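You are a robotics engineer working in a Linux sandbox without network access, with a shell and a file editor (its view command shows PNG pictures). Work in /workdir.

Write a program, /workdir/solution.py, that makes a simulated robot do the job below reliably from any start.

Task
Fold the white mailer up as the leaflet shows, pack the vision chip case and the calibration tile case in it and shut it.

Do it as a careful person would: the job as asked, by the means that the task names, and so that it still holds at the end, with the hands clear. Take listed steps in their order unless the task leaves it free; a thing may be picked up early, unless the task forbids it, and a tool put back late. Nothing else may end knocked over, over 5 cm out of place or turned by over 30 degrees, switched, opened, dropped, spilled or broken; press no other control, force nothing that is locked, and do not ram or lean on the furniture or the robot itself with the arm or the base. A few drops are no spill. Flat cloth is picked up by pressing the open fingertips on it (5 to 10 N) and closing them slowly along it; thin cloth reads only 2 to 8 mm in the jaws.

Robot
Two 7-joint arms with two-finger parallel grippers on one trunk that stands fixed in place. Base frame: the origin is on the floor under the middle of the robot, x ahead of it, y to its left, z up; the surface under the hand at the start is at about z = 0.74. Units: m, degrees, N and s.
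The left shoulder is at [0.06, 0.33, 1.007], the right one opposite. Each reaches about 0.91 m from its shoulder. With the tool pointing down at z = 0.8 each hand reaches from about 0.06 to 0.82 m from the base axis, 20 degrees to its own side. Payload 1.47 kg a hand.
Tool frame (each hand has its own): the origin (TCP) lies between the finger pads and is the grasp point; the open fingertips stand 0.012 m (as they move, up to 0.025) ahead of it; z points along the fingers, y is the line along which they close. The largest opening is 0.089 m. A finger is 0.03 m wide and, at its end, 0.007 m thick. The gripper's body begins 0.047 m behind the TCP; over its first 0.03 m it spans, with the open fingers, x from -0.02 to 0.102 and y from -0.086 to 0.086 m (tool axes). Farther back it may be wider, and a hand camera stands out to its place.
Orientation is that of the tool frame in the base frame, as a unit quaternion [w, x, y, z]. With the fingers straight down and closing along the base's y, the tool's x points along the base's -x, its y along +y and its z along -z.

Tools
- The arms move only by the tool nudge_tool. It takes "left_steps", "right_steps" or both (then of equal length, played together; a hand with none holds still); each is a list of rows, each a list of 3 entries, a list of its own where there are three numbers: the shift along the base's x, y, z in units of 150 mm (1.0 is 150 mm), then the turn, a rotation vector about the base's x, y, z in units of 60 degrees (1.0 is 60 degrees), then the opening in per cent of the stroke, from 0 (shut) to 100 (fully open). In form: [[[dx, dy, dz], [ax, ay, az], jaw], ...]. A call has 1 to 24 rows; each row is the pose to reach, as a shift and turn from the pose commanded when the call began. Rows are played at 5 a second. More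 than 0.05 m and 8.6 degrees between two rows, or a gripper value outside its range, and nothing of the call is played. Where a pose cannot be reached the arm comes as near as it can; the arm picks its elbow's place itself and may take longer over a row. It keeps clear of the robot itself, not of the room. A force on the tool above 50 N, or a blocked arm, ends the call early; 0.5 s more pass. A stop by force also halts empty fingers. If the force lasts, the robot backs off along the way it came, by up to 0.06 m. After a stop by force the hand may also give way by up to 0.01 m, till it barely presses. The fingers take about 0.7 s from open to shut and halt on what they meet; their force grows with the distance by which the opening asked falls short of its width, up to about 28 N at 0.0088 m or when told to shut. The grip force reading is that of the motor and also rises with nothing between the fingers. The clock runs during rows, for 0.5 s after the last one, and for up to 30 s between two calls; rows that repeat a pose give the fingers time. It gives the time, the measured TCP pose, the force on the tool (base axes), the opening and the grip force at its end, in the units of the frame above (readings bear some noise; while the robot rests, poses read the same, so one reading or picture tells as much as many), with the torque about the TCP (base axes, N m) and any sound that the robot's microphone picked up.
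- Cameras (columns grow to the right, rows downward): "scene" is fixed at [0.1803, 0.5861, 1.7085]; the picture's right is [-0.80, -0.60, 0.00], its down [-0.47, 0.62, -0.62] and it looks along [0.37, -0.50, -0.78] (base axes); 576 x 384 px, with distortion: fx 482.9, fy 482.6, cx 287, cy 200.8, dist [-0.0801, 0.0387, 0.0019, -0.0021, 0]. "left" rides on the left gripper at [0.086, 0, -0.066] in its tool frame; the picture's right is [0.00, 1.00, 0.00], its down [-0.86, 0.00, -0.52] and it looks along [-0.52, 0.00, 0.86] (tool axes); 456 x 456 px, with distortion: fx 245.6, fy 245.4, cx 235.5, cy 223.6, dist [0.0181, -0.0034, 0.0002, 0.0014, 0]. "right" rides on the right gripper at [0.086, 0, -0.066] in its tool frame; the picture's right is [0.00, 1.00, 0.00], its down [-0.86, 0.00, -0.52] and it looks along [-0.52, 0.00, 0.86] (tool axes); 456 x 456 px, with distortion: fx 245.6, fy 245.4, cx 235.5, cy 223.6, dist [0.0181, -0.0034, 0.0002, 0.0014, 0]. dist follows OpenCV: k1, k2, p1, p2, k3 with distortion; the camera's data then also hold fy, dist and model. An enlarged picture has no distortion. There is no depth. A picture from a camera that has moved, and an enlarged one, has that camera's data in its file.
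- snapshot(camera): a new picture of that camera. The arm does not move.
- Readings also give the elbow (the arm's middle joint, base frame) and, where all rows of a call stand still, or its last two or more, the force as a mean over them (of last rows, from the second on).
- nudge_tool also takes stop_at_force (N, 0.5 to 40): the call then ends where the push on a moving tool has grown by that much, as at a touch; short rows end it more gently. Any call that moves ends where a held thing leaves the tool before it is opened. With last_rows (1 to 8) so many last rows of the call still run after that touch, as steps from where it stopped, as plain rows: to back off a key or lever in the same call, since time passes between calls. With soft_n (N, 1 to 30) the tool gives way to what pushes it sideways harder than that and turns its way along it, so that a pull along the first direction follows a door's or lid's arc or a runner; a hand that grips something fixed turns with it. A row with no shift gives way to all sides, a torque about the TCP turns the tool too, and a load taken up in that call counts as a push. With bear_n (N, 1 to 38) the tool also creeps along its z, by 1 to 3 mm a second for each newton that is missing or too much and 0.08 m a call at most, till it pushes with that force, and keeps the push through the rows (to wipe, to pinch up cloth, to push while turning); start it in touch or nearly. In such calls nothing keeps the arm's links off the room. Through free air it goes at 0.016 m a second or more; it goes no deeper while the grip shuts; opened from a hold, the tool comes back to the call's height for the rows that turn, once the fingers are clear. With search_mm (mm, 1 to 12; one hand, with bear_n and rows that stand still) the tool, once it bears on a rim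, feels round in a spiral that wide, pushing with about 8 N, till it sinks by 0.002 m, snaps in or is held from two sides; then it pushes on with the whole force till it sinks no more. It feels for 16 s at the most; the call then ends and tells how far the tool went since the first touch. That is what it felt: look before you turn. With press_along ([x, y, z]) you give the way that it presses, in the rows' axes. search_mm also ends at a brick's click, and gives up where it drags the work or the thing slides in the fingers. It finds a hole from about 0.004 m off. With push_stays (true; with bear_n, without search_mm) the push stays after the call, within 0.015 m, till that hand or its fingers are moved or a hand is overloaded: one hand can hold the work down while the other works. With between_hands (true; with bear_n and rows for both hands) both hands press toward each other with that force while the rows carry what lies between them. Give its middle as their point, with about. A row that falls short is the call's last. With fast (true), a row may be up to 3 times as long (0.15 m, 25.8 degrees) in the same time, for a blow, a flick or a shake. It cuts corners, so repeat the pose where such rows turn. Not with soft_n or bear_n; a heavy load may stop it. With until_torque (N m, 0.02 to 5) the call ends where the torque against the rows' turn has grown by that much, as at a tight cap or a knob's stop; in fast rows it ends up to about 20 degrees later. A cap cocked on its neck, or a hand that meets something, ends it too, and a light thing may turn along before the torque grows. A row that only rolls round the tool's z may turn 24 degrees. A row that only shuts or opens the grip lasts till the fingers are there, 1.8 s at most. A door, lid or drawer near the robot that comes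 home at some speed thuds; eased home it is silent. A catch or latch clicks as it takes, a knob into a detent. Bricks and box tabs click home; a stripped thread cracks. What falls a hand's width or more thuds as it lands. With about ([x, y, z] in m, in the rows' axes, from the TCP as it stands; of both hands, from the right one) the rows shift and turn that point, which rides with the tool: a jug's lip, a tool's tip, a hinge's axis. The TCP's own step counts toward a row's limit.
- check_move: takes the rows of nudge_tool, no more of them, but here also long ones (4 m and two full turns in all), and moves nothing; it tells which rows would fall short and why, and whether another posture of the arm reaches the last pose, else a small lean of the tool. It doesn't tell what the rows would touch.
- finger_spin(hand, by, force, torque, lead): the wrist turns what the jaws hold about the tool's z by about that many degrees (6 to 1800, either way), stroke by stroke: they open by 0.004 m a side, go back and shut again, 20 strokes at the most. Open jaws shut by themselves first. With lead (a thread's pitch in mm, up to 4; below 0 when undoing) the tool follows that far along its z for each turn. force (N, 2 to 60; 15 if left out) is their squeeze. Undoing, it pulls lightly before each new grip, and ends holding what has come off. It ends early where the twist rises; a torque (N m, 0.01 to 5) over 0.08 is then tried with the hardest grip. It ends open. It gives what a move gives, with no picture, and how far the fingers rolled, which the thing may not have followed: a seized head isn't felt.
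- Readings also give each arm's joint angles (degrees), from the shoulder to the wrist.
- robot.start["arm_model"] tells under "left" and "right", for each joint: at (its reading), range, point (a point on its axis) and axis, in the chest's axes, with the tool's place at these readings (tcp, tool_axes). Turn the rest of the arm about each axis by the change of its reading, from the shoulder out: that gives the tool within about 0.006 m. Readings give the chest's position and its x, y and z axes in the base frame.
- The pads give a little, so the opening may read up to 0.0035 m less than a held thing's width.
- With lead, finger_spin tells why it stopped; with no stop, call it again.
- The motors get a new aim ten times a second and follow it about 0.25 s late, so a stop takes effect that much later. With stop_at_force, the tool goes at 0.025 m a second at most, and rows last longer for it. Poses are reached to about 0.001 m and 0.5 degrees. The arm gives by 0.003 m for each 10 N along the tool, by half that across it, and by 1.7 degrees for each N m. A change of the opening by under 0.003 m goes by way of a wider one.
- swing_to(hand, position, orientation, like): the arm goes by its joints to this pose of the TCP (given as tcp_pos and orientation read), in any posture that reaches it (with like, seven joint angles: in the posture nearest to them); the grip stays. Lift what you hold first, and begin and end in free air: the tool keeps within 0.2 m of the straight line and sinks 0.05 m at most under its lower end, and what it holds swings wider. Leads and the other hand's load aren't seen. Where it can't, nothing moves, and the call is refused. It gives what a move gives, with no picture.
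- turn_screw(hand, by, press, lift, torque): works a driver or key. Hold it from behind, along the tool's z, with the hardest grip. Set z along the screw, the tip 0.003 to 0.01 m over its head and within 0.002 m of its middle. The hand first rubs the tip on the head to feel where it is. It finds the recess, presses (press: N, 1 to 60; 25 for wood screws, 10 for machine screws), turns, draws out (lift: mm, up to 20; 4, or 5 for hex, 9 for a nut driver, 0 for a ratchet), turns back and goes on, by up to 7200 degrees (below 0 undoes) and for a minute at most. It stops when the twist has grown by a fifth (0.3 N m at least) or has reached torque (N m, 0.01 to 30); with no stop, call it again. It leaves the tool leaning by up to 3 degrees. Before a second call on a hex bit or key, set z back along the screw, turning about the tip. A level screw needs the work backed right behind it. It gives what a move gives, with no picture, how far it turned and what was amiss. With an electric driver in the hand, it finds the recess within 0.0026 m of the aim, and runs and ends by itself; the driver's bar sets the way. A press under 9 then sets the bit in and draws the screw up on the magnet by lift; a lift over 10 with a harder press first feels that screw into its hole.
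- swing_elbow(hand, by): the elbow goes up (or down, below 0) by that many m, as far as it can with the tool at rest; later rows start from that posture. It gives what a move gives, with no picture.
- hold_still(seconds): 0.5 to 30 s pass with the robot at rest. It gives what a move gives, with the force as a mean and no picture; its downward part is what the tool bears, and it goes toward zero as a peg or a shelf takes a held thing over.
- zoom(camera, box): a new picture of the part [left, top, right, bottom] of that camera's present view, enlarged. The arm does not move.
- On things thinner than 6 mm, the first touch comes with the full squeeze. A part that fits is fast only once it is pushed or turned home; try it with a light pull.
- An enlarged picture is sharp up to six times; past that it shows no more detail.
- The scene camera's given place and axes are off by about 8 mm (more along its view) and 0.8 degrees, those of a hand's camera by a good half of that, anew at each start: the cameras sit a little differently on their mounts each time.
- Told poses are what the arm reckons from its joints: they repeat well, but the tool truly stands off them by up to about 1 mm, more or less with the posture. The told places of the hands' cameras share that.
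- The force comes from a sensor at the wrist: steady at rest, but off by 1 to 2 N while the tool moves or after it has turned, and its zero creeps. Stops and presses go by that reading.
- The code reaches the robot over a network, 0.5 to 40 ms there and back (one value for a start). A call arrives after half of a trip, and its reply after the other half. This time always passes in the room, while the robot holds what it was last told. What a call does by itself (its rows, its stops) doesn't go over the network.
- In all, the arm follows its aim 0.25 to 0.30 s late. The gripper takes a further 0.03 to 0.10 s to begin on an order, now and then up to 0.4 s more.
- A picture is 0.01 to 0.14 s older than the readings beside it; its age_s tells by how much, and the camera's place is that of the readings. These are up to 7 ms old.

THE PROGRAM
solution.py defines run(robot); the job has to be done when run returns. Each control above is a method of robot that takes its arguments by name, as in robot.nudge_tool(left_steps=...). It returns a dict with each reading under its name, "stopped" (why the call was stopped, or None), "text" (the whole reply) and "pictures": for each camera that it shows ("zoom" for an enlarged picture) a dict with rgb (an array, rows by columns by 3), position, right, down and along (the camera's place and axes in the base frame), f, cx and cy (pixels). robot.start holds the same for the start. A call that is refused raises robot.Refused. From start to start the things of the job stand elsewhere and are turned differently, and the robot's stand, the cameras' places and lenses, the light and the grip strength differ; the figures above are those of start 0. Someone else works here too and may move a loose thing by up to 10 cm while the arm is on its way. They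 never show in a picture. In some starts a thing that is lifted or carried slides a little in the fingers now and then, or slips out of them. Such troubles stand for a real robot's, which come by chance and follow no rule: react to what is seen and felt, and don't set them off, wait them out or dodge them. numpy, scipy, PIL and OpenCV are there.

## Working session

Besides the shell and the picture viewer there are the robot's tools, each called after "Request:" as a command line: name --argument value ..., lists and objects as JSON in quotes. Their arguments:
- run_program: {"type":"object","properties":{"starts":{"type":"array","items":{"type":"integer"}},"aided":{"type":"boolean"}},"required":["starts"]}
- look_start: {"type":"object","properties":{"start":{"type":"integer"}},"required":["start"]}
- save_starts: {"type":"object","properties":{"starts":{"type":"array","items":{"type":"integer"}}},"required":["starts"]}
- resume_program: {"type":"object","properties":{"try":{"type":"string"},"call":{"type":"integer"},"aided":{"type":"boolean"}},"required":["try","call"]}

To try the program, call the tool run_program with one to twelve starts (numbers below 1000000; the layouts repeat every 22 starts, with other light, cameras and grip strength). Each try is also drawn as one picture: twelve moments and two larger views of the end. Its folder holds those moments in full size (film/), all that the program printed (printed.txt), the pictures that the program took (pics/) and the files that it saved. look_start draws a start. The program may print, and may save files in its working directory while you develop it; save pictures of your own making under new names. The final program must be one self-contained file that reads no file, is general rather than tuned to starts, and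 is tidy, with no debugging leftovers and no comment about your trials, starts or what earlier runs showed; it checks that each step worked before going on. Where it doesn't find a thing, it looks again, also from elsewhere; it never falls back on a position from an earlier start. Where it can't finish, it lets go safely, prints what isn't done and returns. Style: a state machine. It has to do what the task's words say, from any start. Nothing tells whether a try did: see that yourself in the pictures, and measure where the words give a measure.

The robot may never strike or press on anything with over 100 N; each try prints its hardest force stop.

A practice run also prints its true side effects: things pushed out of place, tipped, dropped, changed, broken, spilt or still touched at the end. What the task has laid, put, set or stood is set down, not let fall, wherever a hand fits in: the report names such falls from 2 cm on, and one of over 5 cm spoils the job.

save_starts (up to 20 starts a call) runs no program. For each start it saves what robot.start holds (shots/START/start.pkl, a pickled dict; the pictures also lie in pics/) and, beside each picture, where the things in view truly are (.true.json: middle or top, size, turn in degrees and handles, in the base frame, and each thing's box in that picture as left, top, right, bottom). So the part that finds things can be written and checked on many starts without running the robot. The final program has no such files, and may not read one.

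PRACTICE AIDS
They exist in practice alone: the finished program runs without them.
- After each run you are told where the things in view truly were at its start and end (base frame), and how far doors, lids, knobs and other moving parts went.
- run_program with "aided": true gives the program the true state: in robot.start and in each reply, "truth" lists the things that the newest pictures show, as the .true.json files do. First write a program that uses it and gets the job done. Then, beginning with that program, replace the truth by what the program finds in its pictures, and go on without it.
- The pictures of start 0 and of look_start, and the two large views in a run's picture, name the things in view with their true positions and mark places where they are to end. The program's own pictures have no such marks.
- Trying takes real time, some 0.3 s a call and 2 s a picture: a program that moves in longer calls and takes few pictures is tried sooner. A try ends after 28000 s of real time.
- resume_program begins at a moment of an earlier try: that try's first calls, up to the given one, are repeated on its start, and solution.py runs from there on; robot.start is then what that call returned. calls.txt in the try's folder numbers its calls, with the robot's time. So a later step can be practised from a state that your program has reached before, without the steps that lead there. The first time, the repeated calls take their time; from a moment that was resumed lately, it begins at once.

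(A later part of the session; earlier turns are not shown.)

```bash
cd /workdir; ls; wc -l dev/*.py; cat all.sh; cat sm.sh
```

```text
MUJOCO_LOG.TXT
__pycache__
all.sh
bak
dev
lg.sh
mk.sh
pics
res.py
runs
shots
sm.sh
solution.py
start0
view
    22 dev/cam.py
    64 dev/dbg.py
    25 dev/e1.py
    21 dev/e10.py
    17 dev/e11.py
    30 dev/e12.py
    27 dev/e13.py
    10 dev/e14.py
    13 dev/e15.py
    15 dev/e2.py
    21 dev/e3.py
    25 dev/e4.py
    33 dev/e5.py
    39 dev/e6.py
    34 dev/e7.py
    27 dev/e8.py
    19 dev/e9.py
     6 dev/eres.py
    92 dev/lib0.py
    19 dev/loc.py
   308 dev/p0_base.py
   269 dev/p1_see.py
   322 dev/p2_fold.py
    79 dev/p3_slide.py
    75 dev/p4_pack.py
   249 dev/p5_job.py
    10 dev/rep.py
   198 dev/sim.py
     2 dev/sub.py
    14 dev/tile.py
  2085 total
#!/bin/bash
/workdir/mk.sh p0_base.py p1_see.py p2_fold.py p3_slide.py p4_pack.py p5_job.py dbg.py "$@"
#!/bin/bash
# sm.sh RUNPREFIX : unusual lines of each log
for d in /workdir/runs/$1*; do echo "## $(basename $d) $(grep -o 'edge=[0-9]*' $d/log.txt | head -1) $(grep -E '^ look' $d/log.txt | grep -oE '(front|lw|rw|tuck|lid)=[-0-9/]*' | tr '\n' ' ' | awk '{print $1,$5,$7,$9,$(NF-2)}')"; grep -E "^(TROUBLE| !)" $d/log.txt | grep -v "click, click\|row 1\]" | cut -c1-${2:-170} | head -12; done
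```

```bash
cd /workdir; ./sm.sh 046 | cut -c1-220 | head -150
```

```text
## 046_start22 edge=366 front=88/86 tuck=60/61 lw=90/89 rw=90/88 lid=107/91
## 046_start23 edge=366 front=89/87 front=91/88 lid=-3/-1 lid=-2/-1 lid=107/91
 ! 308.6 [the right forearm leant on something, up to 21 N, stopped in row 6 (right hand): the arm was blocked; the commanded pose is now the measured one]
TROUBLE a move was stopped in row 6 (right hand): the arm was blocked; the commanded pose is now the measured one
TROUBLE still to do: fold the right ears in
 ! 427.8 [stopped in row 1 (right hand): the held thing left the tool; the commanded pose is now the measured one]
TROUBLE still to do: pack the calibration tile case
TROUBLE the calibration tile case is not to be seen
## 046_start26 edge=366 front=89/87 tuck=60/60 lw=90/88 rw=92/90 lid=110/91
## 046_start33 edge=416 front=88/87 tuck=61/60 lw=91/90 rw=91/89 lid=109/91
## 046_start34 edge=367 front=89/86 tuck=59/59 lw=90/88 rw=92/90 lid=110/91
 ! 619.8 [stopped in row 7 (left hand): the held thing left the tool; the commanded pose is now the measured one]
## 046_start36 edge=368 front=89/87 tuck=61/61 lw=90/89 rw=91/89 lid=107/91
## 046_start37 edge=317 front=83/81 lid=-1/-1 lid=-4/-1 lid=91/92 lid=107/92
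 ! 210.4 [stopped in row 24 (left hand): the force on the tool passed its limit at 50 N (the readings are from after the stop); the commanded pose is now the me]
TROUBLE a move was stopped in row 24 (left hand): the force on the tool passed its limit at 50 N (the readings are from after the stop); the commanded pose is now the mea
## 046_start38 edge=416 front=91/88 tuck=60/61 lw=90/89 rw=93/90 lid=108/92
 ! 617.1 [stopped in row 7 (left hand): the held thing left the tool; the commanded pose is now the measured one]
## 046_start39 edge=416 front=28/87 tuck=60/61 lw=91/89 rw=87/86 lid=106/91
## 046_start41 edge=316 front=89/87 tuck=60/61 lw=92/90 rw=93/92 lid=105/92
 ! 515.0 [stopped in row 23 (left hand): the held thing left the tool; the commanded pose is now the measured one]
TROUBLE a move was stopped in row 23 (left hand): the held thing left the tool; the commanded pose is now the measured one
TROUBLE still to do: pack the vision chip case
```

```bash
cd /workdir/dev; cat p0_base.py; cat ../mk.sh
```

```text
"""Folds a roll-end mailer from its flat blank, packs two cases in it and shuts it.

Lengths are in mm and angles in degrees. The mailer's frame lies on the table under the middle of
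its floor, with x to its right side wall and y to its lid. It is folded with its front to the robot.
"""
import itertools
import re
from collections import namedtuple

import cv2
import numpy as np
from scipy.spatial.transform import Rotation

# ---------------------------------------------------------------- geometry

LEFT, RIGHT = -1, 1
HAND = {LEFT: "left", RIGHT: "right"}
SHOULDER = {LEFT: (60, 330, 1007), RIGHT: (60, -330, 1007)}
TABLE_Z = 740.0
STROKE = 88.9
GIVE = 0.42  # how far an arm gives for each N

Pose = namedtuple("Pose", "p R jaw")


def vec(*values):
    return np.array(values, float)


def sin(angle):
    return np.sin(np.radians(angle))


def cos(angle):
    return np.cos(np.radians(angle))


def wrap(angle, period=360.0):
    return (angle + period / 2) % period - period / 2


def heading_of(direction):
    return np.degrees(np.arctan2(direction[1], direction[0]))


def rx(a):
    return np.array([[1, 0, 0], [0, cos(a), -sin(a)], [0, sin(a), cos(a)]])


def ry(a):
    return np.array([[cos(a), 0, sin(a)], [0, 1, 0], [-sin(a), 0, cos(a)]])


def rz(a):
    return np.array([[cos(a), -sin(a), 0], [sin(a), cos(a), 0], [0, 0, 1]])


def turn_between(start, end):
    return Rotation.from_matrix(end @ start.T).as_rotvec(degrees=True)


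def blend(a, b, share):
    turn = Rotation.from_rotvec(share * turn_between(a.R, b.R), degrees=True).as_matrix()
    return Pose(a.p + share * (b.p - a.p), turn @ a.R, a.jaw + share * (b.jaw - a.jaw))


def down(heading=0.0):
    """The tool pointing straight down, with its camera on the side of this heading."""
    return rz(heading) @ np.diag([1.0, -1.0, -1.0])


def tip_reach(jaw):
    """How far the fingertips stand ahead of the TCP: they swing on 55 mm links."""
    return np.sqrt(55.0 ** 2 - (jaw / 2 - 9.5) ** 2) - 29.9 - 0.5 * jaw / STROKE


def tip_pose(point, R, jaw=0.0, finger=0):
    """The pose with the middle of the fingertips, or one pad's end (finger = +-1), at a point."""
    return Pose(np.asarray(point, float) - R @ vec(0, finger * jaw / 2, tip_reach(jaw)), R, jaw)


class Frame:
    """A place and heading on the table."""

    def __init__(self, x, y, yaw):
        self.x, self.y, self.yaw = float(x), float(y), float(wrap(yaw))
        self.origin, self.R = vec(x, y, TABLE_Z), rz(yaw)

    def world(self, points):
        return np.asarray(points, float) @ self.R.T + self.origin

    def local(self, points):
        return (np.asarray(points, float) - self.origin) @ self.R

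    def near(self, other, distance, angle, period=360.0):
        return np.linalg.norm(self.origin - other.origin) < distance and abs(wrap(self.yaw - other.yaw, period)) < angle

    def pose(self, side, point, R, jaw=0.0, finger=0):
        """A tip_pose given for the right half of this frame, mirrored for the left."""
        local = tip_pose(point, R, jaw, finger)
        mirror = np.diag([side, 1.0, 1.0])
        return Pose(self.world(mirror @ local.p), self.R @ mirror @ R @ np.diag([1.0, side, 1.0]), jaw)


class Trouble(Exception):
    """A step did not work."""


# ---------------------------------------------------------------- arms

def rows_between(a, b, step, turn):
    only_rolls = np.allclose(a.p, b.p) and np.allclose(a.R[:, 2], b.R[:, 2])
    return max(np.linalg.norm(b.p - a.p) / step, np.linalg.norm(turn_between(a.R, b.R)) / (23 if only_rolls else turn))


def lean_and_twist(side, pose):
    """A tool's lean from the vertical, its bearing from the shoulder and its camera's turn from that."""
    lean = Rotation.align_vectors([pose.R[:, 2]], [[0, 0, -1]])[0]
    bearing = heading_of(pose.p - SHOULDER[side])
    return lean.as_rotvec(), bearing, wrap(heading_of(lean.inv().apply(pose.R[:, 0])) - bearing)


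def halfway(side, a, b):
    """The pose between two others on the way that never turns the camera past the shoulder, where the wrist ends."""
    lean, bearing, twist = ((p + q) / 2 for p, q in zip(lean_and_twist(side, a), lean_and_twist(side, b)))
    return blend(a, b, 0.5)._replace(R=Rotation.from_rotvec(lean).as_matrix() @ down(bearing + twist))


def upright_posture(model, side, pose):
    """The joint angles that reach a pose with the elbow straight up."""
    _, bearing, twist = lean_and_twist(side, pose)
    angles = vec(side * bearing, 20, 0, 100, 0, 60, -side * twist)
    for _ in range(60):
        R, shift, joints = np.eye(3), vec(0, 0, SHOULDER[side][2]), []
        for point, axis, turn in zip(model["point"], model["axis"], angles - model["at"]):
            point, axis = R @ vec(*point) * 1000 + shift, R @ axis
            joints.append((point, axis))
            about = Rotation.from_rotvec(axis * turn, degrees=True).as_matrix()
            R, shift = about @ R, about @ (shift - point) + point
        tcp = R @ vec(*model["tcp"]) * 1000 + shift
        effect = np.array([[*np.cross(axis, tcp - point) / 300, *axis] for point, axis in joints]).T
        effect[:, 2] = 0
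        error = np.r_[np.degrees(pose.p - tcp) / 300, turn_between(R @ np.transpose(model["tool_axes"]), pose.R)]
        step = np.linalg.solve(effect.T @ effect + 1e-3 * np.eye(7), effect.T @ error)
        angles += step / max(1, abs(step).max() / 15)
    return np.clip(angles, *np.transpose(model["range"]))


class Arms:
    """Moves the hands through poses and keeps track of what was last commanded."""

    def __init__(self, robot):
        self.robot = robot
        self.reply = robot.start
        self.aim = {side: self.measured(side) for side in HAND}
        self.heard = ""
        self.last_moved = []

    def measured(self, side):
        name = HAND[side]
        w, x, y, z = self.reply[name + "_orientation"]
        return Pose(1000 * vec(*self.reply[name + "_tcp_pos"]), Rotation.from_quat([x, y, z, w]).as_matrix(),
                    min(STROKE, 1000 * self.reply[name + "_grip_width"]))

    def tip(self, side, finger=0):
        p, R, jaw = self.measured(side)
        return p + R @ vec(0, finger * jaw / 2, tip_reach(jaw))

    def force(self, side):
        return vec(*self.reply[HAND[side] + "_wrist_force"])

    def wound_up(self):
        """Whether an upper arm has rolled so far that the wrist may run out of travel."""
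        return any(abs(self.reply[name + "_joint angles"][2]) > 70 for name in HAND.values())

    def take(self, reply):
        self.reply = reply
        self.heard += reply["text"]

    def wait(self, seconds):
        self.take(self.robot.hold_still(seconds=seconds))

    def swing(self, side, pose):
        """Takes a hand through free air to a pose, and its arm to the posture with the elbow up."""
        like = upright_posture(self.robot.start["arm_model"][HAND[side]], side, pose)
        x, y, z, w = Rotation.from_matrix(pose.R).as_quat().tolist()
        self.take(self.robot.swing_to(hand=HAND[side], position=(pose.p / 1000).tolist(),
                                      orientation=[w, x, y, z], like=like.tolist()))
        self.aim[side] = pose._replace(jaw=self.aim[side].jaw)
        if self.reply["stopped"]:
            self.aim[side] = self.measured(side)
            raise Trouble(f"the {HAND[side]} arm was stopped: {self.reply['stopped']}")

    def turn(self, side, R, jaw):
        """Turns a hand where it has room, and raises the elbow, which leans outward in a long turn."""
        spot = vec(520, -side * 270, TABLE_Z + 260)
        self.go(side, self.aim[side]._replace(p=spot), Pose(spot, R, jaw))
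        self.take(self.robot.swing_elbow(hand=HAND[side], by=0.05))

    def go(self, side, *path, **options):
        return self.move({side: path}, **options)

    def move(self, paths, step=40.0, turn=8.0, touch=None, carrying=False):
        """Plays the hands' paths together, in rows of at most this step and turn.

        With touch (N) it ends at a touch and tells whether there was one.
        """
        rows, self.last_moved = self.rows(paths, step, turn), list(paths)
        options = {"stop_at_force": touch} if touch else {}
        while rows:
            part = rows[:24]
            steps = {HAND[side] + "_steps": [self.relative(side, row[side]) for row in part] for side in part[0]}
            self.take(self.robot.nudge_tool(**steps, **options))
            why = self.reply["stopped"]
            if "out of reach" in self.reply["text"]:
                self.aim.update({side: self.measured(side)._replace(jaw=self.aim[side].jaw) for side in part[0]})
                raise Trouble("a pose was out of reach")
            if not why:
                self.aim.update(part[-1])
                rows = rows[24:]
            elif touch and "as much as was asked" in self.reply["text"]:
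                for side in part[0]:
                    self.aim[side] = self.nearest_on(side, [self.aim[side]] + [row[side] for row in part])
                return True
            else:
                before = self.aim
                self.aim = {side: self.measured(side)._replace(jaw=before[side].jaw) for side in HAND}
                card_slid_off = re.search(r"row (\d+).*left the tool", why)
                if carrying or not card_slid_off:
                    raise Trouble(f"a move was {why}")
                rest = [{**before, **row} for row in rows[int(card_slid_off.group(1)) - 1:]]
                rows = self.rows({side: [row[side] for row in rest] for side in HAND}, step, turn)
        return False

    def rows(self, paths, step, turn):
        rows, last = [], {side: self.aim[side] for side in paths}
        for index in range(max(len(path) for path in paths.values())):
            goals = [{side: path[min(index, len(path) - 1)] for side, path in paths.items()}]
            if any(np.linalg.norm(turn_between(last[side].R, goals[0][side].R)) > 60 for side in paths):
                goals.insert(0, {side: halfway(side, last[side], goals[0][side]) for side in paths})
            for goal in goals:
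                need = max(rows_between(last[side], goal[side], step, turn) for side in paths)
                count = max(1, int(np.ceil(need - 1e-6)))
                rows += [{side: blend(last[side], goal[side], i / count) for side in paths} for i in range(1, count + 1)]
                last = goal
        return rows

    def relative(self, side, pose):
        start = self.aim[side]
        return [((pose.p - start.p) / 150).tolist(), (turn_between(start.R, pose.R) / 60).tolist(),
                float(np.clip(100 * pose.jaw / STROKE, 0, 100))]

    def nearest_on(self, side, path):
        here = self.measured(side).p
        near = []
        for a, b in zip(path, path[1:]):
            along = b.p - a.p
            near.append(blend(a, b, np.clip((here - a.p) @ along / max(along @ along, 1e-9), 0, 1)))
        return min(near, key=lambda pose: np.linalg.norm(pose.p - here))


# ---------------------------------------------------------------- the mailer's shape

CARD = 3.0
Panel = namedtuple("Panel", "parent pivot axis outline")


def blank_panels():
    """Each panel of the flat blank: its parent, a point and the direction of its crease, its outline."""
    def whole(half):
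        return half + [(-x, y) for x, y in reversed(half)]

    ear = [(100, 62.2), (150, 62.2), (153.8, 66.2), (153.8, 102), (129, 116), (100, 118)]
    panels = {
        "floor": (None, (0, 0), (1, 0), whole([(103.2, -59), (103.2, 59)])),
        "front": ("floor", (0, -59), (-1, 0), whole([(100.7, -120), (100.7, -59)])),
        "back": ("floor", (0, 59), (1, 0), whole([(100.7, 59), (100.7, 120)])),
        "lid": ("back", (0, 120), (1, 0), whole([(92.5, 120), (92.5, 235)])),
        "tuck": ("lid", (0, 235), (1, 0),
                 whole([(87, 235), (87, 267), (85.5, 276), (81, 283), (74, 287.5), (65, 289)])),
    }
    for side, name in HAND.items():
        half = {
            "front ear": ("front", 100, [(x, -y) for x, y in reversed(ear)]),
            "back ear": ("back", 100, ear),
            "outer": ("floor", 103.2, [(103.2, -60.5), (164.4, -60.5), (164.4, 60.5), (103.2, 60.5)]),
            "top": (name + " outer", 164.4, [(164.4, -56), (171, -56), (171, 56), (164.4, 56)]),
            "inner": (name + " top", 171, [(171, -56), (229.2, -53), (229.2, 53), (171, 56)]),
            "front tab": (name + " inner", 229.2, [(229.2, -42), (233, -40), (233, -22), (229.2, -20)]),
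            "back tab": (name + " inner", 229.2, [(229.2, 20), (233, 22), (233, 40), (229.2, 42)]),
            "wing": ("lid", 92, [(92, 122.5), (100, 124), (109, 128), (118, 134.5), (126, 143), (134, 155),
                                 (143, 171.5), (143, 210), (92, 228)]),
        }
        for part, (parent, crease, outline) in half.items():
            panels[f"{name} {part}"] = (parent, (side * crease, 0), (0, -side),
                                        [(side * x, y) for x, y in outline][::side])
    return {name: Panel(parent, vec(*pivot, CARD / 2), vec(*axis, 0), vec(*[(x, y, CARD / 2) for x, y in outline]))
            for name, (parent, pivot, axis, outline) in panels.items()}


PANELS = blank_panels()
MIDDLE = vec(0, 50, 0)

Case = namedtuple("Case", "name side size colour marks")
CASES = [Case("vision chip case", LEFT, (85, 48, 18), "blue", 0.2),
         Case("calibration tile case", RIGHT, (70, 52, 18), "black", 0.12)]


#!/bin/bash
cd /workdir/dev; cat "$@" > ../solution.py; python3 -m py_compile ../solution.py; date
```

```bash
cd /workdir/dev; cat p1_see.py dbg.py
```

```text
def frame_of(state):
    return Frame(state["x"], state["y"], state["yaw"])


def mailer_shapes(state, eye):
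    """The corners of each panel's white face toward an eye, with the creases bent as the state has them."""
    frame = frame_of(state)
    placed, faces = {None: (frame.R, frame.origin)}, []
    for name, panel in PANELS.items():
        R, shift = placed[panel.parent]
        bend = cv2.Rodrigues(panel.axis * np.radians(state.get(name, 0.0)))[0]
        R, shift = placed[name] = R @ bend, shift + R @ (panel.pivot - bend @ panel.pivot)
        corners, normal = panel.outline @ R.T + shift, R[:, 2]
        faces.append(corners + normal * np.sign((eye - corners[0]) @ normal) * CARD / 2)
    return faces


def case_corners(frame, size):
    return frame.world(vec(*itertools.product((-0.5, 0.5), (-0.5, 0.5), (0, 1))) * size)


# ---------------------------------------------------------------- seeing

# A "state" is a dict of what is known: the table's edge, a thing's place, its creases, the cameras' mounts.
PLACE = ["x", "y", "yaw"]
SCALES = [(4, 4.0), (4, 1.5), (2, 1.2)]  # by how much a picture is shrunk and then blurred
FREE_DEPTH = 450.0  # of the table in front of the leaflet
MOUNT = {side: [(side, index) for index in range(6)] for side in HAND}


def blur(image, sigma):
    return cv2.GaussianBlur(np.float32(image), (0, 0), sigma)


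class View:
    """A hand camera's picture, with its pixels told apart by how their colour differs from the table's."""

    def __init__(self, side, picture, jaw):
        self.side = side
        self.position = 1000 * vec(*picture["position"])
        self.axes = vec(picture["right"], picture["down"], picture["along"])
        self.focal, self.centre = vec(picture["f"], picture["fy"]), vec(picture["cx"], picture["cy"])
        lens = np.diag([*self.focal, 1.0])
        lens[:2, 2] = self.centre
        rgb = blur(cv2.undistort(np.ascontiguousarray(picture["rgb"]), lens, vec(*picture["dist"])), 0.7) + 1
        self.open = self.past_fingers(rgb.shape[:2], jaw)
        warmth, light = np.log(rgb[..., 0] / rgb[..., 2]), rgb.mean(axis=2)
        smooth = blur(warmth, 3)
        wood = self.open & (smooth > np.percentile(smooth[self.open], 93) - 0.12)
        warmth, light = warmth - np.median(warmth[wood]), light / np.median(light[wood])
        self.table = np.clip((warmth + 0.26) / 0.16, 0, 1) * (light > 0.4)
        self.blue = (warmth < -0.62) & (light > 0.4)
        speck = 2 * round(1500 / (self.position[2] - TABLE_Z + 40)) + 1  # pixels; wider than the tile's white squares
        body = cv2.morphologyEx(light, cv2.MORPH_OPEN, cv2.getStructuringElement(cv2.MORPH_ELLIPSE, (speck, speck)))
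        cool = [warmth < limit for limit in (-0.17, -0.22, -0.27)]
        dark = [cool[0] & (body < limit) for limit in (1.3, 1.05, 0.85, 0.7, 0.6, 0.5)]
        self.shades = {"blue": cool + [self.blue], "black": cool + [shade & ~self.blue for shade in dark]}
        self.marks = {"blue": self.blue, "black": (light - body > 0.45) & (blur(self.blue, speck / 2) < 0.05)}

    def past_fingers(self, shape, jaw):
        """The pixels that the gripper does not hide."""
        mask = np.pad(np.ones(np.subtract(shape, 12), np.uint8), 6)
        pad = jaw / 2
        finger = vec((pad - 9, 6, 120), (pad + 18, 6, 120), (pad + 24, 33, 80), (pad + 80, 50, 70), (pad - 9, 75, 70))
        for side in HAND:
            pixels = finger[:, :2] * (side, 1) / finger[:, 2:] * self.focal + self.centre
            cv2.fillPoly(mask, [np.int32(pixels)], 0)
        mask[int(self.centre[1] + 0.7 * self.focal[1]):] = 0
        return mask > 0

    def camera(self, state):
        """The camera's place and axes, corrected for how it sits on its mount."""
        mount = vec(*[state.get(key, 0.0) for key in MOUNT[self.side]])
        return self.position + mount[:3] @ self.axes, cv2.Rodrigues(mount[3:] / 400)[0] @ self.axes

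    def project(self, state, points):
        position, axes = self.camera(state)
        local = (points - position) @ axes.T
        return local[..., :2] / np.maximum(local[..., 2:], 20) * self.focal + self.centre

    def ground(self, state, pixels, height=0.0):
        """Where the rays of these pixels come down to a height over the table."""
        position, axes = self.camera(state)
        rays = ((pixels - self.centre) / self.focal) @ axes[:2] + axes[2]
        return position + rays * (TABLE_Z + height - position[2]) / np.minimum(rays[..., 2:], -0.01)

    def draw(self, state, shapes, shrink=1, fine=3):
        """How much of each pixel these convex shapes cover."""
        size = np.floor_divide(self.open.shape, shrink)
        image = np.zeros(size * fine, np.uint8)
        pixels = np.int32(np.round(16 * ((self.project(state, np.vstack(shapes)) + 0.5) * fine / shrink - 0.5)))
        for corners in np.split(pixels, np.cumsum([len(shape) for shape in shapes[:-1]], dtype=int)):
            cv2.fillConvexPoly(image, cv2.convexHull(corners), 255, shift=4)
        return np.float32(cv2.resize(image, size[::-1], interpolation=cv2.INTER_AREA)) / 255


class Outline:
    """Fits a model to what is seen of a thing: per view, the pixels that show it and those that can tell."""

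    def __init__(self, shapes, sights):
        self.shapes = shapes
        self.sights = {shrink: [(view, *(cv2.resize(np.float32(mask), None, fx=1 / shrink, fy=1 / shrink,
                                                    interpolation=cv2.INTER_AREA) for mask in masks))
                                for view, *masks in sights] for shrink in (1, 2, 4)}

    def drawn(self, state, view, shrink):
        return view.draw(state, self.shapes(state, view.position), shrink)

    def errors(self, state, shrink):
        return [(self.drawn(state, view, shrink) - seen) * known for view, seen, known in self.sights[shrink]]

    def cost(self, state, shrink=4):
        return sum(float((error ** 2).sum()) for error in self.errors(state, shrink)) * shrink ** 2

    def misfit(self, state):
        """The wrong pixels on and near the model, as a share of its own."""
        wrong = area = 0.0
        for view, seen, known in self.sights[2]:
            model = self.drawn(state, view, 2)
            wrong += ((abs(model - seen) > 0.7) * known * cv2.dilate(model, np.ones((15, 15)))).sum()
            area += (model * known).sum()
        return (wrong + 5) / (area + 5)

    def fit(self, state, free, scales=SCALES):
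        """Gauss-Newton steps on the blurred difference, from coarse to fine."""
        def residual(values):
            return np.concatenate([blur(error, sigma).ravel()
                                   for error in self.errors({**state, **dict(zip(free, values))}, shrink)])

        first = values = vec(*[state.get(key, 0.0) for key in free])
        for shrink, sigma in scales:
            for _ in range(6):
                slopes = np.array([residual(values + step) - residual(values - step)
                                   for step in np.eye(len(free)) * shrink * 0.6], float) / (shrink * 1.2)
                prior = 0.02 / shrink ** 2
                step = np.linalg.solve(slopes @ slopes.T + prior * np.eye(len(free)),
                                       slopes @ residual(values) + prior * (values - first))
                values = values - step / max(1, abs(step).max() / (4 * shrink))
                if abs(step).max() < 0.1 * shrink:
                    break
        return {**state, **dict(zip(free, values))}


def table_edge(state, views):
    """The x of the table's near edge."""
    xs, firsts = np.arange(200.0, 620), []
    for view in views:
        rows = view.position[1] + view.side * np.arange(0, 260, 5)
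        pixels = np.float32(view.project(state, np.stack(np.broadcast_arrays(xs, rows[:, None], TABLE_Z), axis=2)))
        table = cv2.remap(np.float32(view.table * view.open), pixels, None, cv2.INTER_LINEAR) > 0.65
        table = cv2.morphologyEx(np.uint8(table), cv2.MORPH_OPEN, np.ones((3, 21)))
        firsts += [xs[row.argmax()] for row in table if row.any()]
    if len(firsts) < 15:
        raise Trouble("the table's edge is not to be seen")
    return float(np.percentile(firsts, 35))


def mailer_outline(state, views):
    sights = []
    for view in views:
        x, y, _ = np.moveaxis(view.ground(state, np.moveaxis(np.indices(view.open.shape)[::-1], 0, 2)), 2, 0)
        over_table = (x > state["edge"] + 4) & (x < state["edge"] + FREE_DEPTH) & (abs(y) < 490)
        sights.append((view, 1 - view.table, view.open & over_table & (blur(view.blue, 3) < 0.1)))
    return Outline(mailer_shapes, sights)


def find_mailer(state, views):
    """The mailer with the state's creases, wherever it lies and however it is turned."""
    outline = mailer_outline(state, views)

    def best_at(yaw):
        spots = itertools.product(state["edge"] + np.arange(40, 341, 60), np.arange(-240, 241, 60))
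        return min(({**state, **dict(zip(PLACE, (*(spot - (rz(yaw) @ MIDDLE)[:2]), yaw)))} for spot in spots),
                   key=outline.cost)

    rough = [outline.fit(best_at(yaw), PLACE, SCALES[:1]) for yaw in state.get("yaw", 0) + np.arange(0, 360, 30)]
    return outline.fit(min(rough, key=outline.cost), PLACE)


def find_case(state, view, case):
    """Where a case lies, if this view shows it."""
    found = []
    for shade in view.shades[case.colour]:
        blobs = cv2.findContours(np.uint8(blur(shade & view.open, 1.5) > 0.5), cv2.RETR_LIST, cv2.CHAIN_APPROX_SIMPLE)[0]
        for hull in map(cv2.convexHull, blobs):
            (x, y), sides, yaw = cv2.minAreaRect(np.float32(view.ground(state, hull[:, 0], case.size[2] / 2)[:, :2]))
            seen = cv2.fillConvexPoly(np.zeros(shade.shape, np.uint8), hull, 1)
            if not 0 < x - state["edge"] < FREE_DEPTH or view.marks[case.colour][seen > 0].mean() < case.marks \
                    or not np.allclose(sorted(sides), sorted(case.size[:2]), rtol=0.55):
                continue
            outline = Outline(lambda guess, eye: [case_corners(frame_of(guess), case.size)], [(view, seen, view.open)])
            for turn in (0, 90):
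                fitted = outline.fit({**state, "x": x, "y": y, "yaw": yaw + turn}, PLACE, SCALES[2:])
                found.append((outline.cost(fitted, 2) / seen.sum(), frame_of(fitted)))
    misfit, frame = min(found, key=lambda pair: pair[0], default=(1.0, None)); CUR['misfit']=misfit
    return frame if misfit < 0.18 else None


def lookout(side, x=550.0, out=360.0, height=320.0, camera=90.0):
    """A pose from which a hand looks down and across the table."""
    return tip_pose((x, -side * out, TABLE_Z + height), down(-side * camera))


class Eyes:
    """Looks with the hand cameras and keeps the state."""

    def __init__(self, arms):
        self.arms = arms
        self.state = {}
        self.latest = None

    def view(self, side, *path):
        path = path or [self.arms.aim[side]]
        self.arms.go(side, *path, path[-1], path[-1])
        picture = self.arms.robot.snapshot(camera=HAND[side])["pictures"][HAND[side]]
        self.latest = View(side, picture, self.arms.measured(side).jaw)
        return self.latest

    def survey(self):
        """Finds the table's edge and the blank, and from several views of it how the cameras sit."""
        self.arms.move({side: [lookout(side)] for side in HAND})
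        far, near = [self.view(side) for side in HAND], []
        state = {"edge": table_edge({}, far)}
        x = min(state["edge"] + 170, 600)
        for side in HAND:
            near += [self.view(side, lookout(side, x, 90, 280)), self.view(side, lookout(side, x - 60, -40, 270, -130))]
            self.arms.go(side, lookout(side))
        outline = mailer_outline(state, near + far)
        state = outline.fit(find_mailer(state, near[::2]), PLACE + MOUNT[LEFT] + MOUNT[RIGHT])
        if outline.misfit(state) > 0.03:
            raise Trouble("the flat mailer is not to be seen")
        self.state = {**state, "edge": table_edge(state, far)}

    def mailer(self, views, creases):
        """Brings the mailer's place and these creases up to date; tells whether the views show it."""
        outline, free = mailer_outline(self.state, views), PLACE + list(creases)

        def doubt(state):
            return outline.cost(state, 2) + sum(0.5 * abs(state[name] - likely) for name, likely in creases.items())

        def settle(state):
            state = outline.fit(outline.fit(state, PLACE, SCALES[:1]), free, SCALES[1:])
            for name, likely in creases.items():
                state = min(({**state, name: angle} for angle in (state[name], *range(0, likely + 20, 4))), key=doubt)
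            return outline.fit(state, free, SCALES[2:])

        guesses = [{**self.state, **creases}, self.state]
        state = min(map(settle, guesses), key=doubt)
        if outline.misfit(state) > 0.03:
            state = min([state] + [settle(find_mailer(guess, views)) for guess in guesses], key=doubt)
        show_fit(views[-1], state, outline, creases)
        if outline.misfit(state) > 0.1:
            return False
        self.state = state
        return True

    def case(self, case):
        """Looks for a case from one place after another."""
        edge = self.state["edge"]
        spots = [(550, 360), (min(edge + 300, 620), 260), (edge + 70, 200), (550, 430)]
        for side in (case.side, -case.side):
            for spot in spots:
                frame = find_case(self.state, self.view(side, lookout(side, *spot)), case)
                if frame:
                    return frame
            self.arms.go(side, lookout(side))
        raise Trouble(f"the {case.name} is not to be seen")



# ---- development only
import io,re,time,pickle
np.set_printoptions(precision=1,suppress=True,linewidth=250)
TRUTH={}; LOG=[None]; CUR={}
SHORT={'front wall':'front','back wall':'back','lid':'lid','tuck flap':'tuck'}
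for s_ in ('left','right'):
    for k_,v_ in {'front ear':'front ear','back ear':'back ear','outer':'outer wall','top':'wall top','inner':'inner wall','wing':'lid wing'}.items(): SHORT[f'{s_} {v_}']=f'{s_} {k_}'
def log(*a):
    s=io.StringIO(); print(*a,file=s); t=re.sub(' +',' ',s.getvalue()).replace('[ ','[').replace(' ]',']').replace("'",'').replace('. ',' ').replace('.]',']').replace('w-1 ',' ').replace('w0 ',' ').replace('F[0 0 0]','').replace('array','')
    if LOG[0]: print(t,end='')
    else: open('log.txt','a').write(t)
def note(r):
    for t in r.get('truth') or []:
        n=t['name'].replace('white mailer ',''); TRUTH[SHORT.get(n,n)]=dict(t,at=r.get('clock',CUR.get('clock')))
    CUR['clock']=r.get('clock',CUR.get('clock'))
_take=Arms.take
def take(self,r):
    _take(self,r); note(r)
    e=[l for l in r['text'].split('\n') if l and not l.startswith(('clock','left_','right_','chest','left joints','right joints','stops so','hardest')) and 'as much as was asked' not in l and 'mean' not in l]
    for h in ('left','right'):
        j=r[h+'_joint angles']
        if abs(j[6])>164 or abs(j[5])<18 or abs(j[2])>120 or r.get(h+'_elbow',[0,0])[1]<-.365: log('  j',h,np.round(j),r.get(h+'_elbow'))
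    if e: log('  !',r['clock'],[x[:150] for x in e])
Arms.take=take
def true_frame():
    m=TRUTH['white mailer']; return Frame(m['centre'][0]*1000,m['centre'][1]*1000,m['yaw'])
def show(tag='',*keys):
    A=CUR['arms']
    if 'white mailer' not in TRUTH:
        F=CUR['job'].folder.box; log(tag,A.reply['clock'],*[f"{HAND[s][0]}{F.local(A.tip(s)).round()}w{A.measured(s).jaw:.0f} F{(A.force(s)@F.R).round(1)}" for s in HAND]); return
    F=true_frame(); m=TRUTH['white mailer']
    last=CUR.setdefault('last',{}); ch={n for n,t in TRUTH.items() if 'now' in t and abs(t['now']-last.get(n,0))>1.5}; last.update({n:TRUTH[n]['now'] for n in ch})
    ang=' '.join((''.join(w[0] for w in n.split()) if ' ' in n else n)+f"={t['now']:.0f}"+('?' if t['at']!=CUR['clock'] else '') for n,t in sorted(TRUTH.items()) if 'now' in t and (n in ch or tag=='all') and (not keys or any(k in n for k in keys)))
    log(tag,A.reply['clock'],*[f"{HAND[s][0]}{F.local(A.tip(s)).round()}w{A.measured(s).jaw:.0f} F{(A.force(s)@F.R).round(1)}" for s in HAND],f"@{F.x:.0f},{F.y:.0f},{F.yaw:.0f}"+(f" tilt{m['tilt']}" if m['tilt'] else '')+('?' if m['at']!=CUR['clock'] else ''),ang)

_init=Arms.__init__
def init(self,robot):
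    if 'arm_model' not in robot.start: robot.start['arm_model']=ARM0
    _init(self,robot)
Arms.__init__=init
ARM0={'left': {'at': [75.02, -35.18, -57.19, 127.81, -30.04, 75.21, -148.35], 'range': [[-175.0, 175.0], [-116.0, 118.0], [-175.0, 175.0], [-3.0, 181.0], [-175.0, 175.0], [-95.0, 178.0], [-175.0, 175.0]], 'point': [[0.06, 0.33, 0.0], [0.06, 0.33, 0.0], [0.0164, 0.4931, 0.2395], [0.065, 0.482, 0.2559], [0.3818, 0.3322, 0.2336], [0.3818, 0.3322, 0.2336], [0.4466, 0.2923, 0.1367]], 'axis': [[0.0, 0.0, -1.0], [0.966, 0.2585, 0.0], [0.1489, -0.5565, -0.8174], [0.3459, 0.8037, -0.4842], [-0.8232, 0.5076, 0.2545], [0.5248, 0.8512, 0.0], [-0.0007, 0.0004, 1.0]], 'slides': [False, False, False, False, False, False, False], 'tcp': [0.4467, 0.2922, -0.0131], 'tool_axes': [[-1.0, 0.0001, -0.0007], [0.0001, 1.0, -0.0004], [0.0007, -0.0004, -1.0]]}, 'right': {'at': [85.57, -22.54, -50.52, 114.08, -17.48, 81.11, -139.8], 'range': [[-175.0, 175.0], [-116.0, 118.0], [-175.0, 175.0], [-3.0, 181.0], [-175.0, 175.0], [-95.0, 178.0], [-175.0, 175.0]], 'point': [[0.06, -0.33, 0.0], [0.06, -0.33, 0.0], [0.0513, -0.442, 0.2706], [0.0941, -0.4144, 0.2834], [0.3767, -0.2069, 0.3036], [0.3767, -0.2069, 0.3036], [0.4349, -0.158, 0.2066]], 'axis': [[0.0, 0.0, 1.0], [-0.997, 0.0772, 0.0], [-0.0296, -0.3822, 0.9236], [-0.5789, 0.7598, 0.2959], [0.756, 0.6361, -0.1543], [-0.6439, 0.7651, -0.001], [0.0008, -0.0007, -1.0]], 'slides': [False, False, False, False, False, False, False], 'tcp': [0.4351, -0.1581, 0.0568], 'tool_axes': [[-1.0, 0.0019, -0.0008], [0.0019, 1.0, -0.0007], [0.0008, -0.0007, -1.0]]}}

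def show_fit(view,state,outline,creases):
    CUR['n']=CUR.get('n',0)+1; ab=lambda n:''.join(w[0] for w in n.split()) if ' ' in n else n
    if view and LOG[0]!=1: pickle.dump({'pic':CUR['pic'],'side':view.side,'jaw':CUR['jaw'],'state':state,'creases':creases,'truth':dict(TRUTH)},open(f"look{CUR['n']:02}.pkl",'wb'))
    T='white mailer' in TRUTH and true_frame()
    log(f" look{CUR['n']}",CUR['clock'],vec(*[state[k] for k in PLACE]),*(['err',vec(state['x']-T.x,state['y']-T.y,wrap(state['yaw']-T.yaw))] if T else []),'mis%.3f'%outline.misfit(state) if outline else '',
        *[f"{ab(n)}={state[n]:.0f}"+(f"/{TRUTH[n]['now']:.0f}" if n in TRUTH else '') for n in creases])
def show_case(case,frame):
    CUR['n']=CUR.get('n',0)+1; t=TRUTH.get(case.name)
    if LOG[0]!=1: pickle.dump({'pic':CUR['pic'],'side':CUR['side'],'jaw':CUR['jaw'],'state':CUR['job'].eyes.state,'case':case.name,'truth':dict(TRUTH)},open(f"case{CUR['n']:02}.pkl",'wb'))
    log(f" case{CUR['n']}",case.colour,'mis%.2f'%CUR['misfit'],*([vec(frame.x,frame.y,frame.yaw)] if frame else []),*(['err',vec(frame.x-t['centre'][0]*1000,frame.y-t['centre'][1]*1000,wrap(frame.yaw-t['yaw'],180))] if frame and t else []))
_view=View.__init__
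def view_init(self,side,picture,jaw): CUR.update(pic=picture,jaw=jaw,side=side); _view(self,side,picture,jaw)
View.__init__=view_init
class Spy:
    def __init__(s,r): s.r=r
    def __getattr__(s,k): return getattr(s.r,k)
    def snapshot(s,**k): r=s.r.snapshot(**k); note(r); return r
def make_job(robot):
    j=CUR['job']=Job(Spy(robot)); CUR['arms']=j.arms; note(robot.start); return j
def run(robot):
    make_job(robot).run(); show('all')
```

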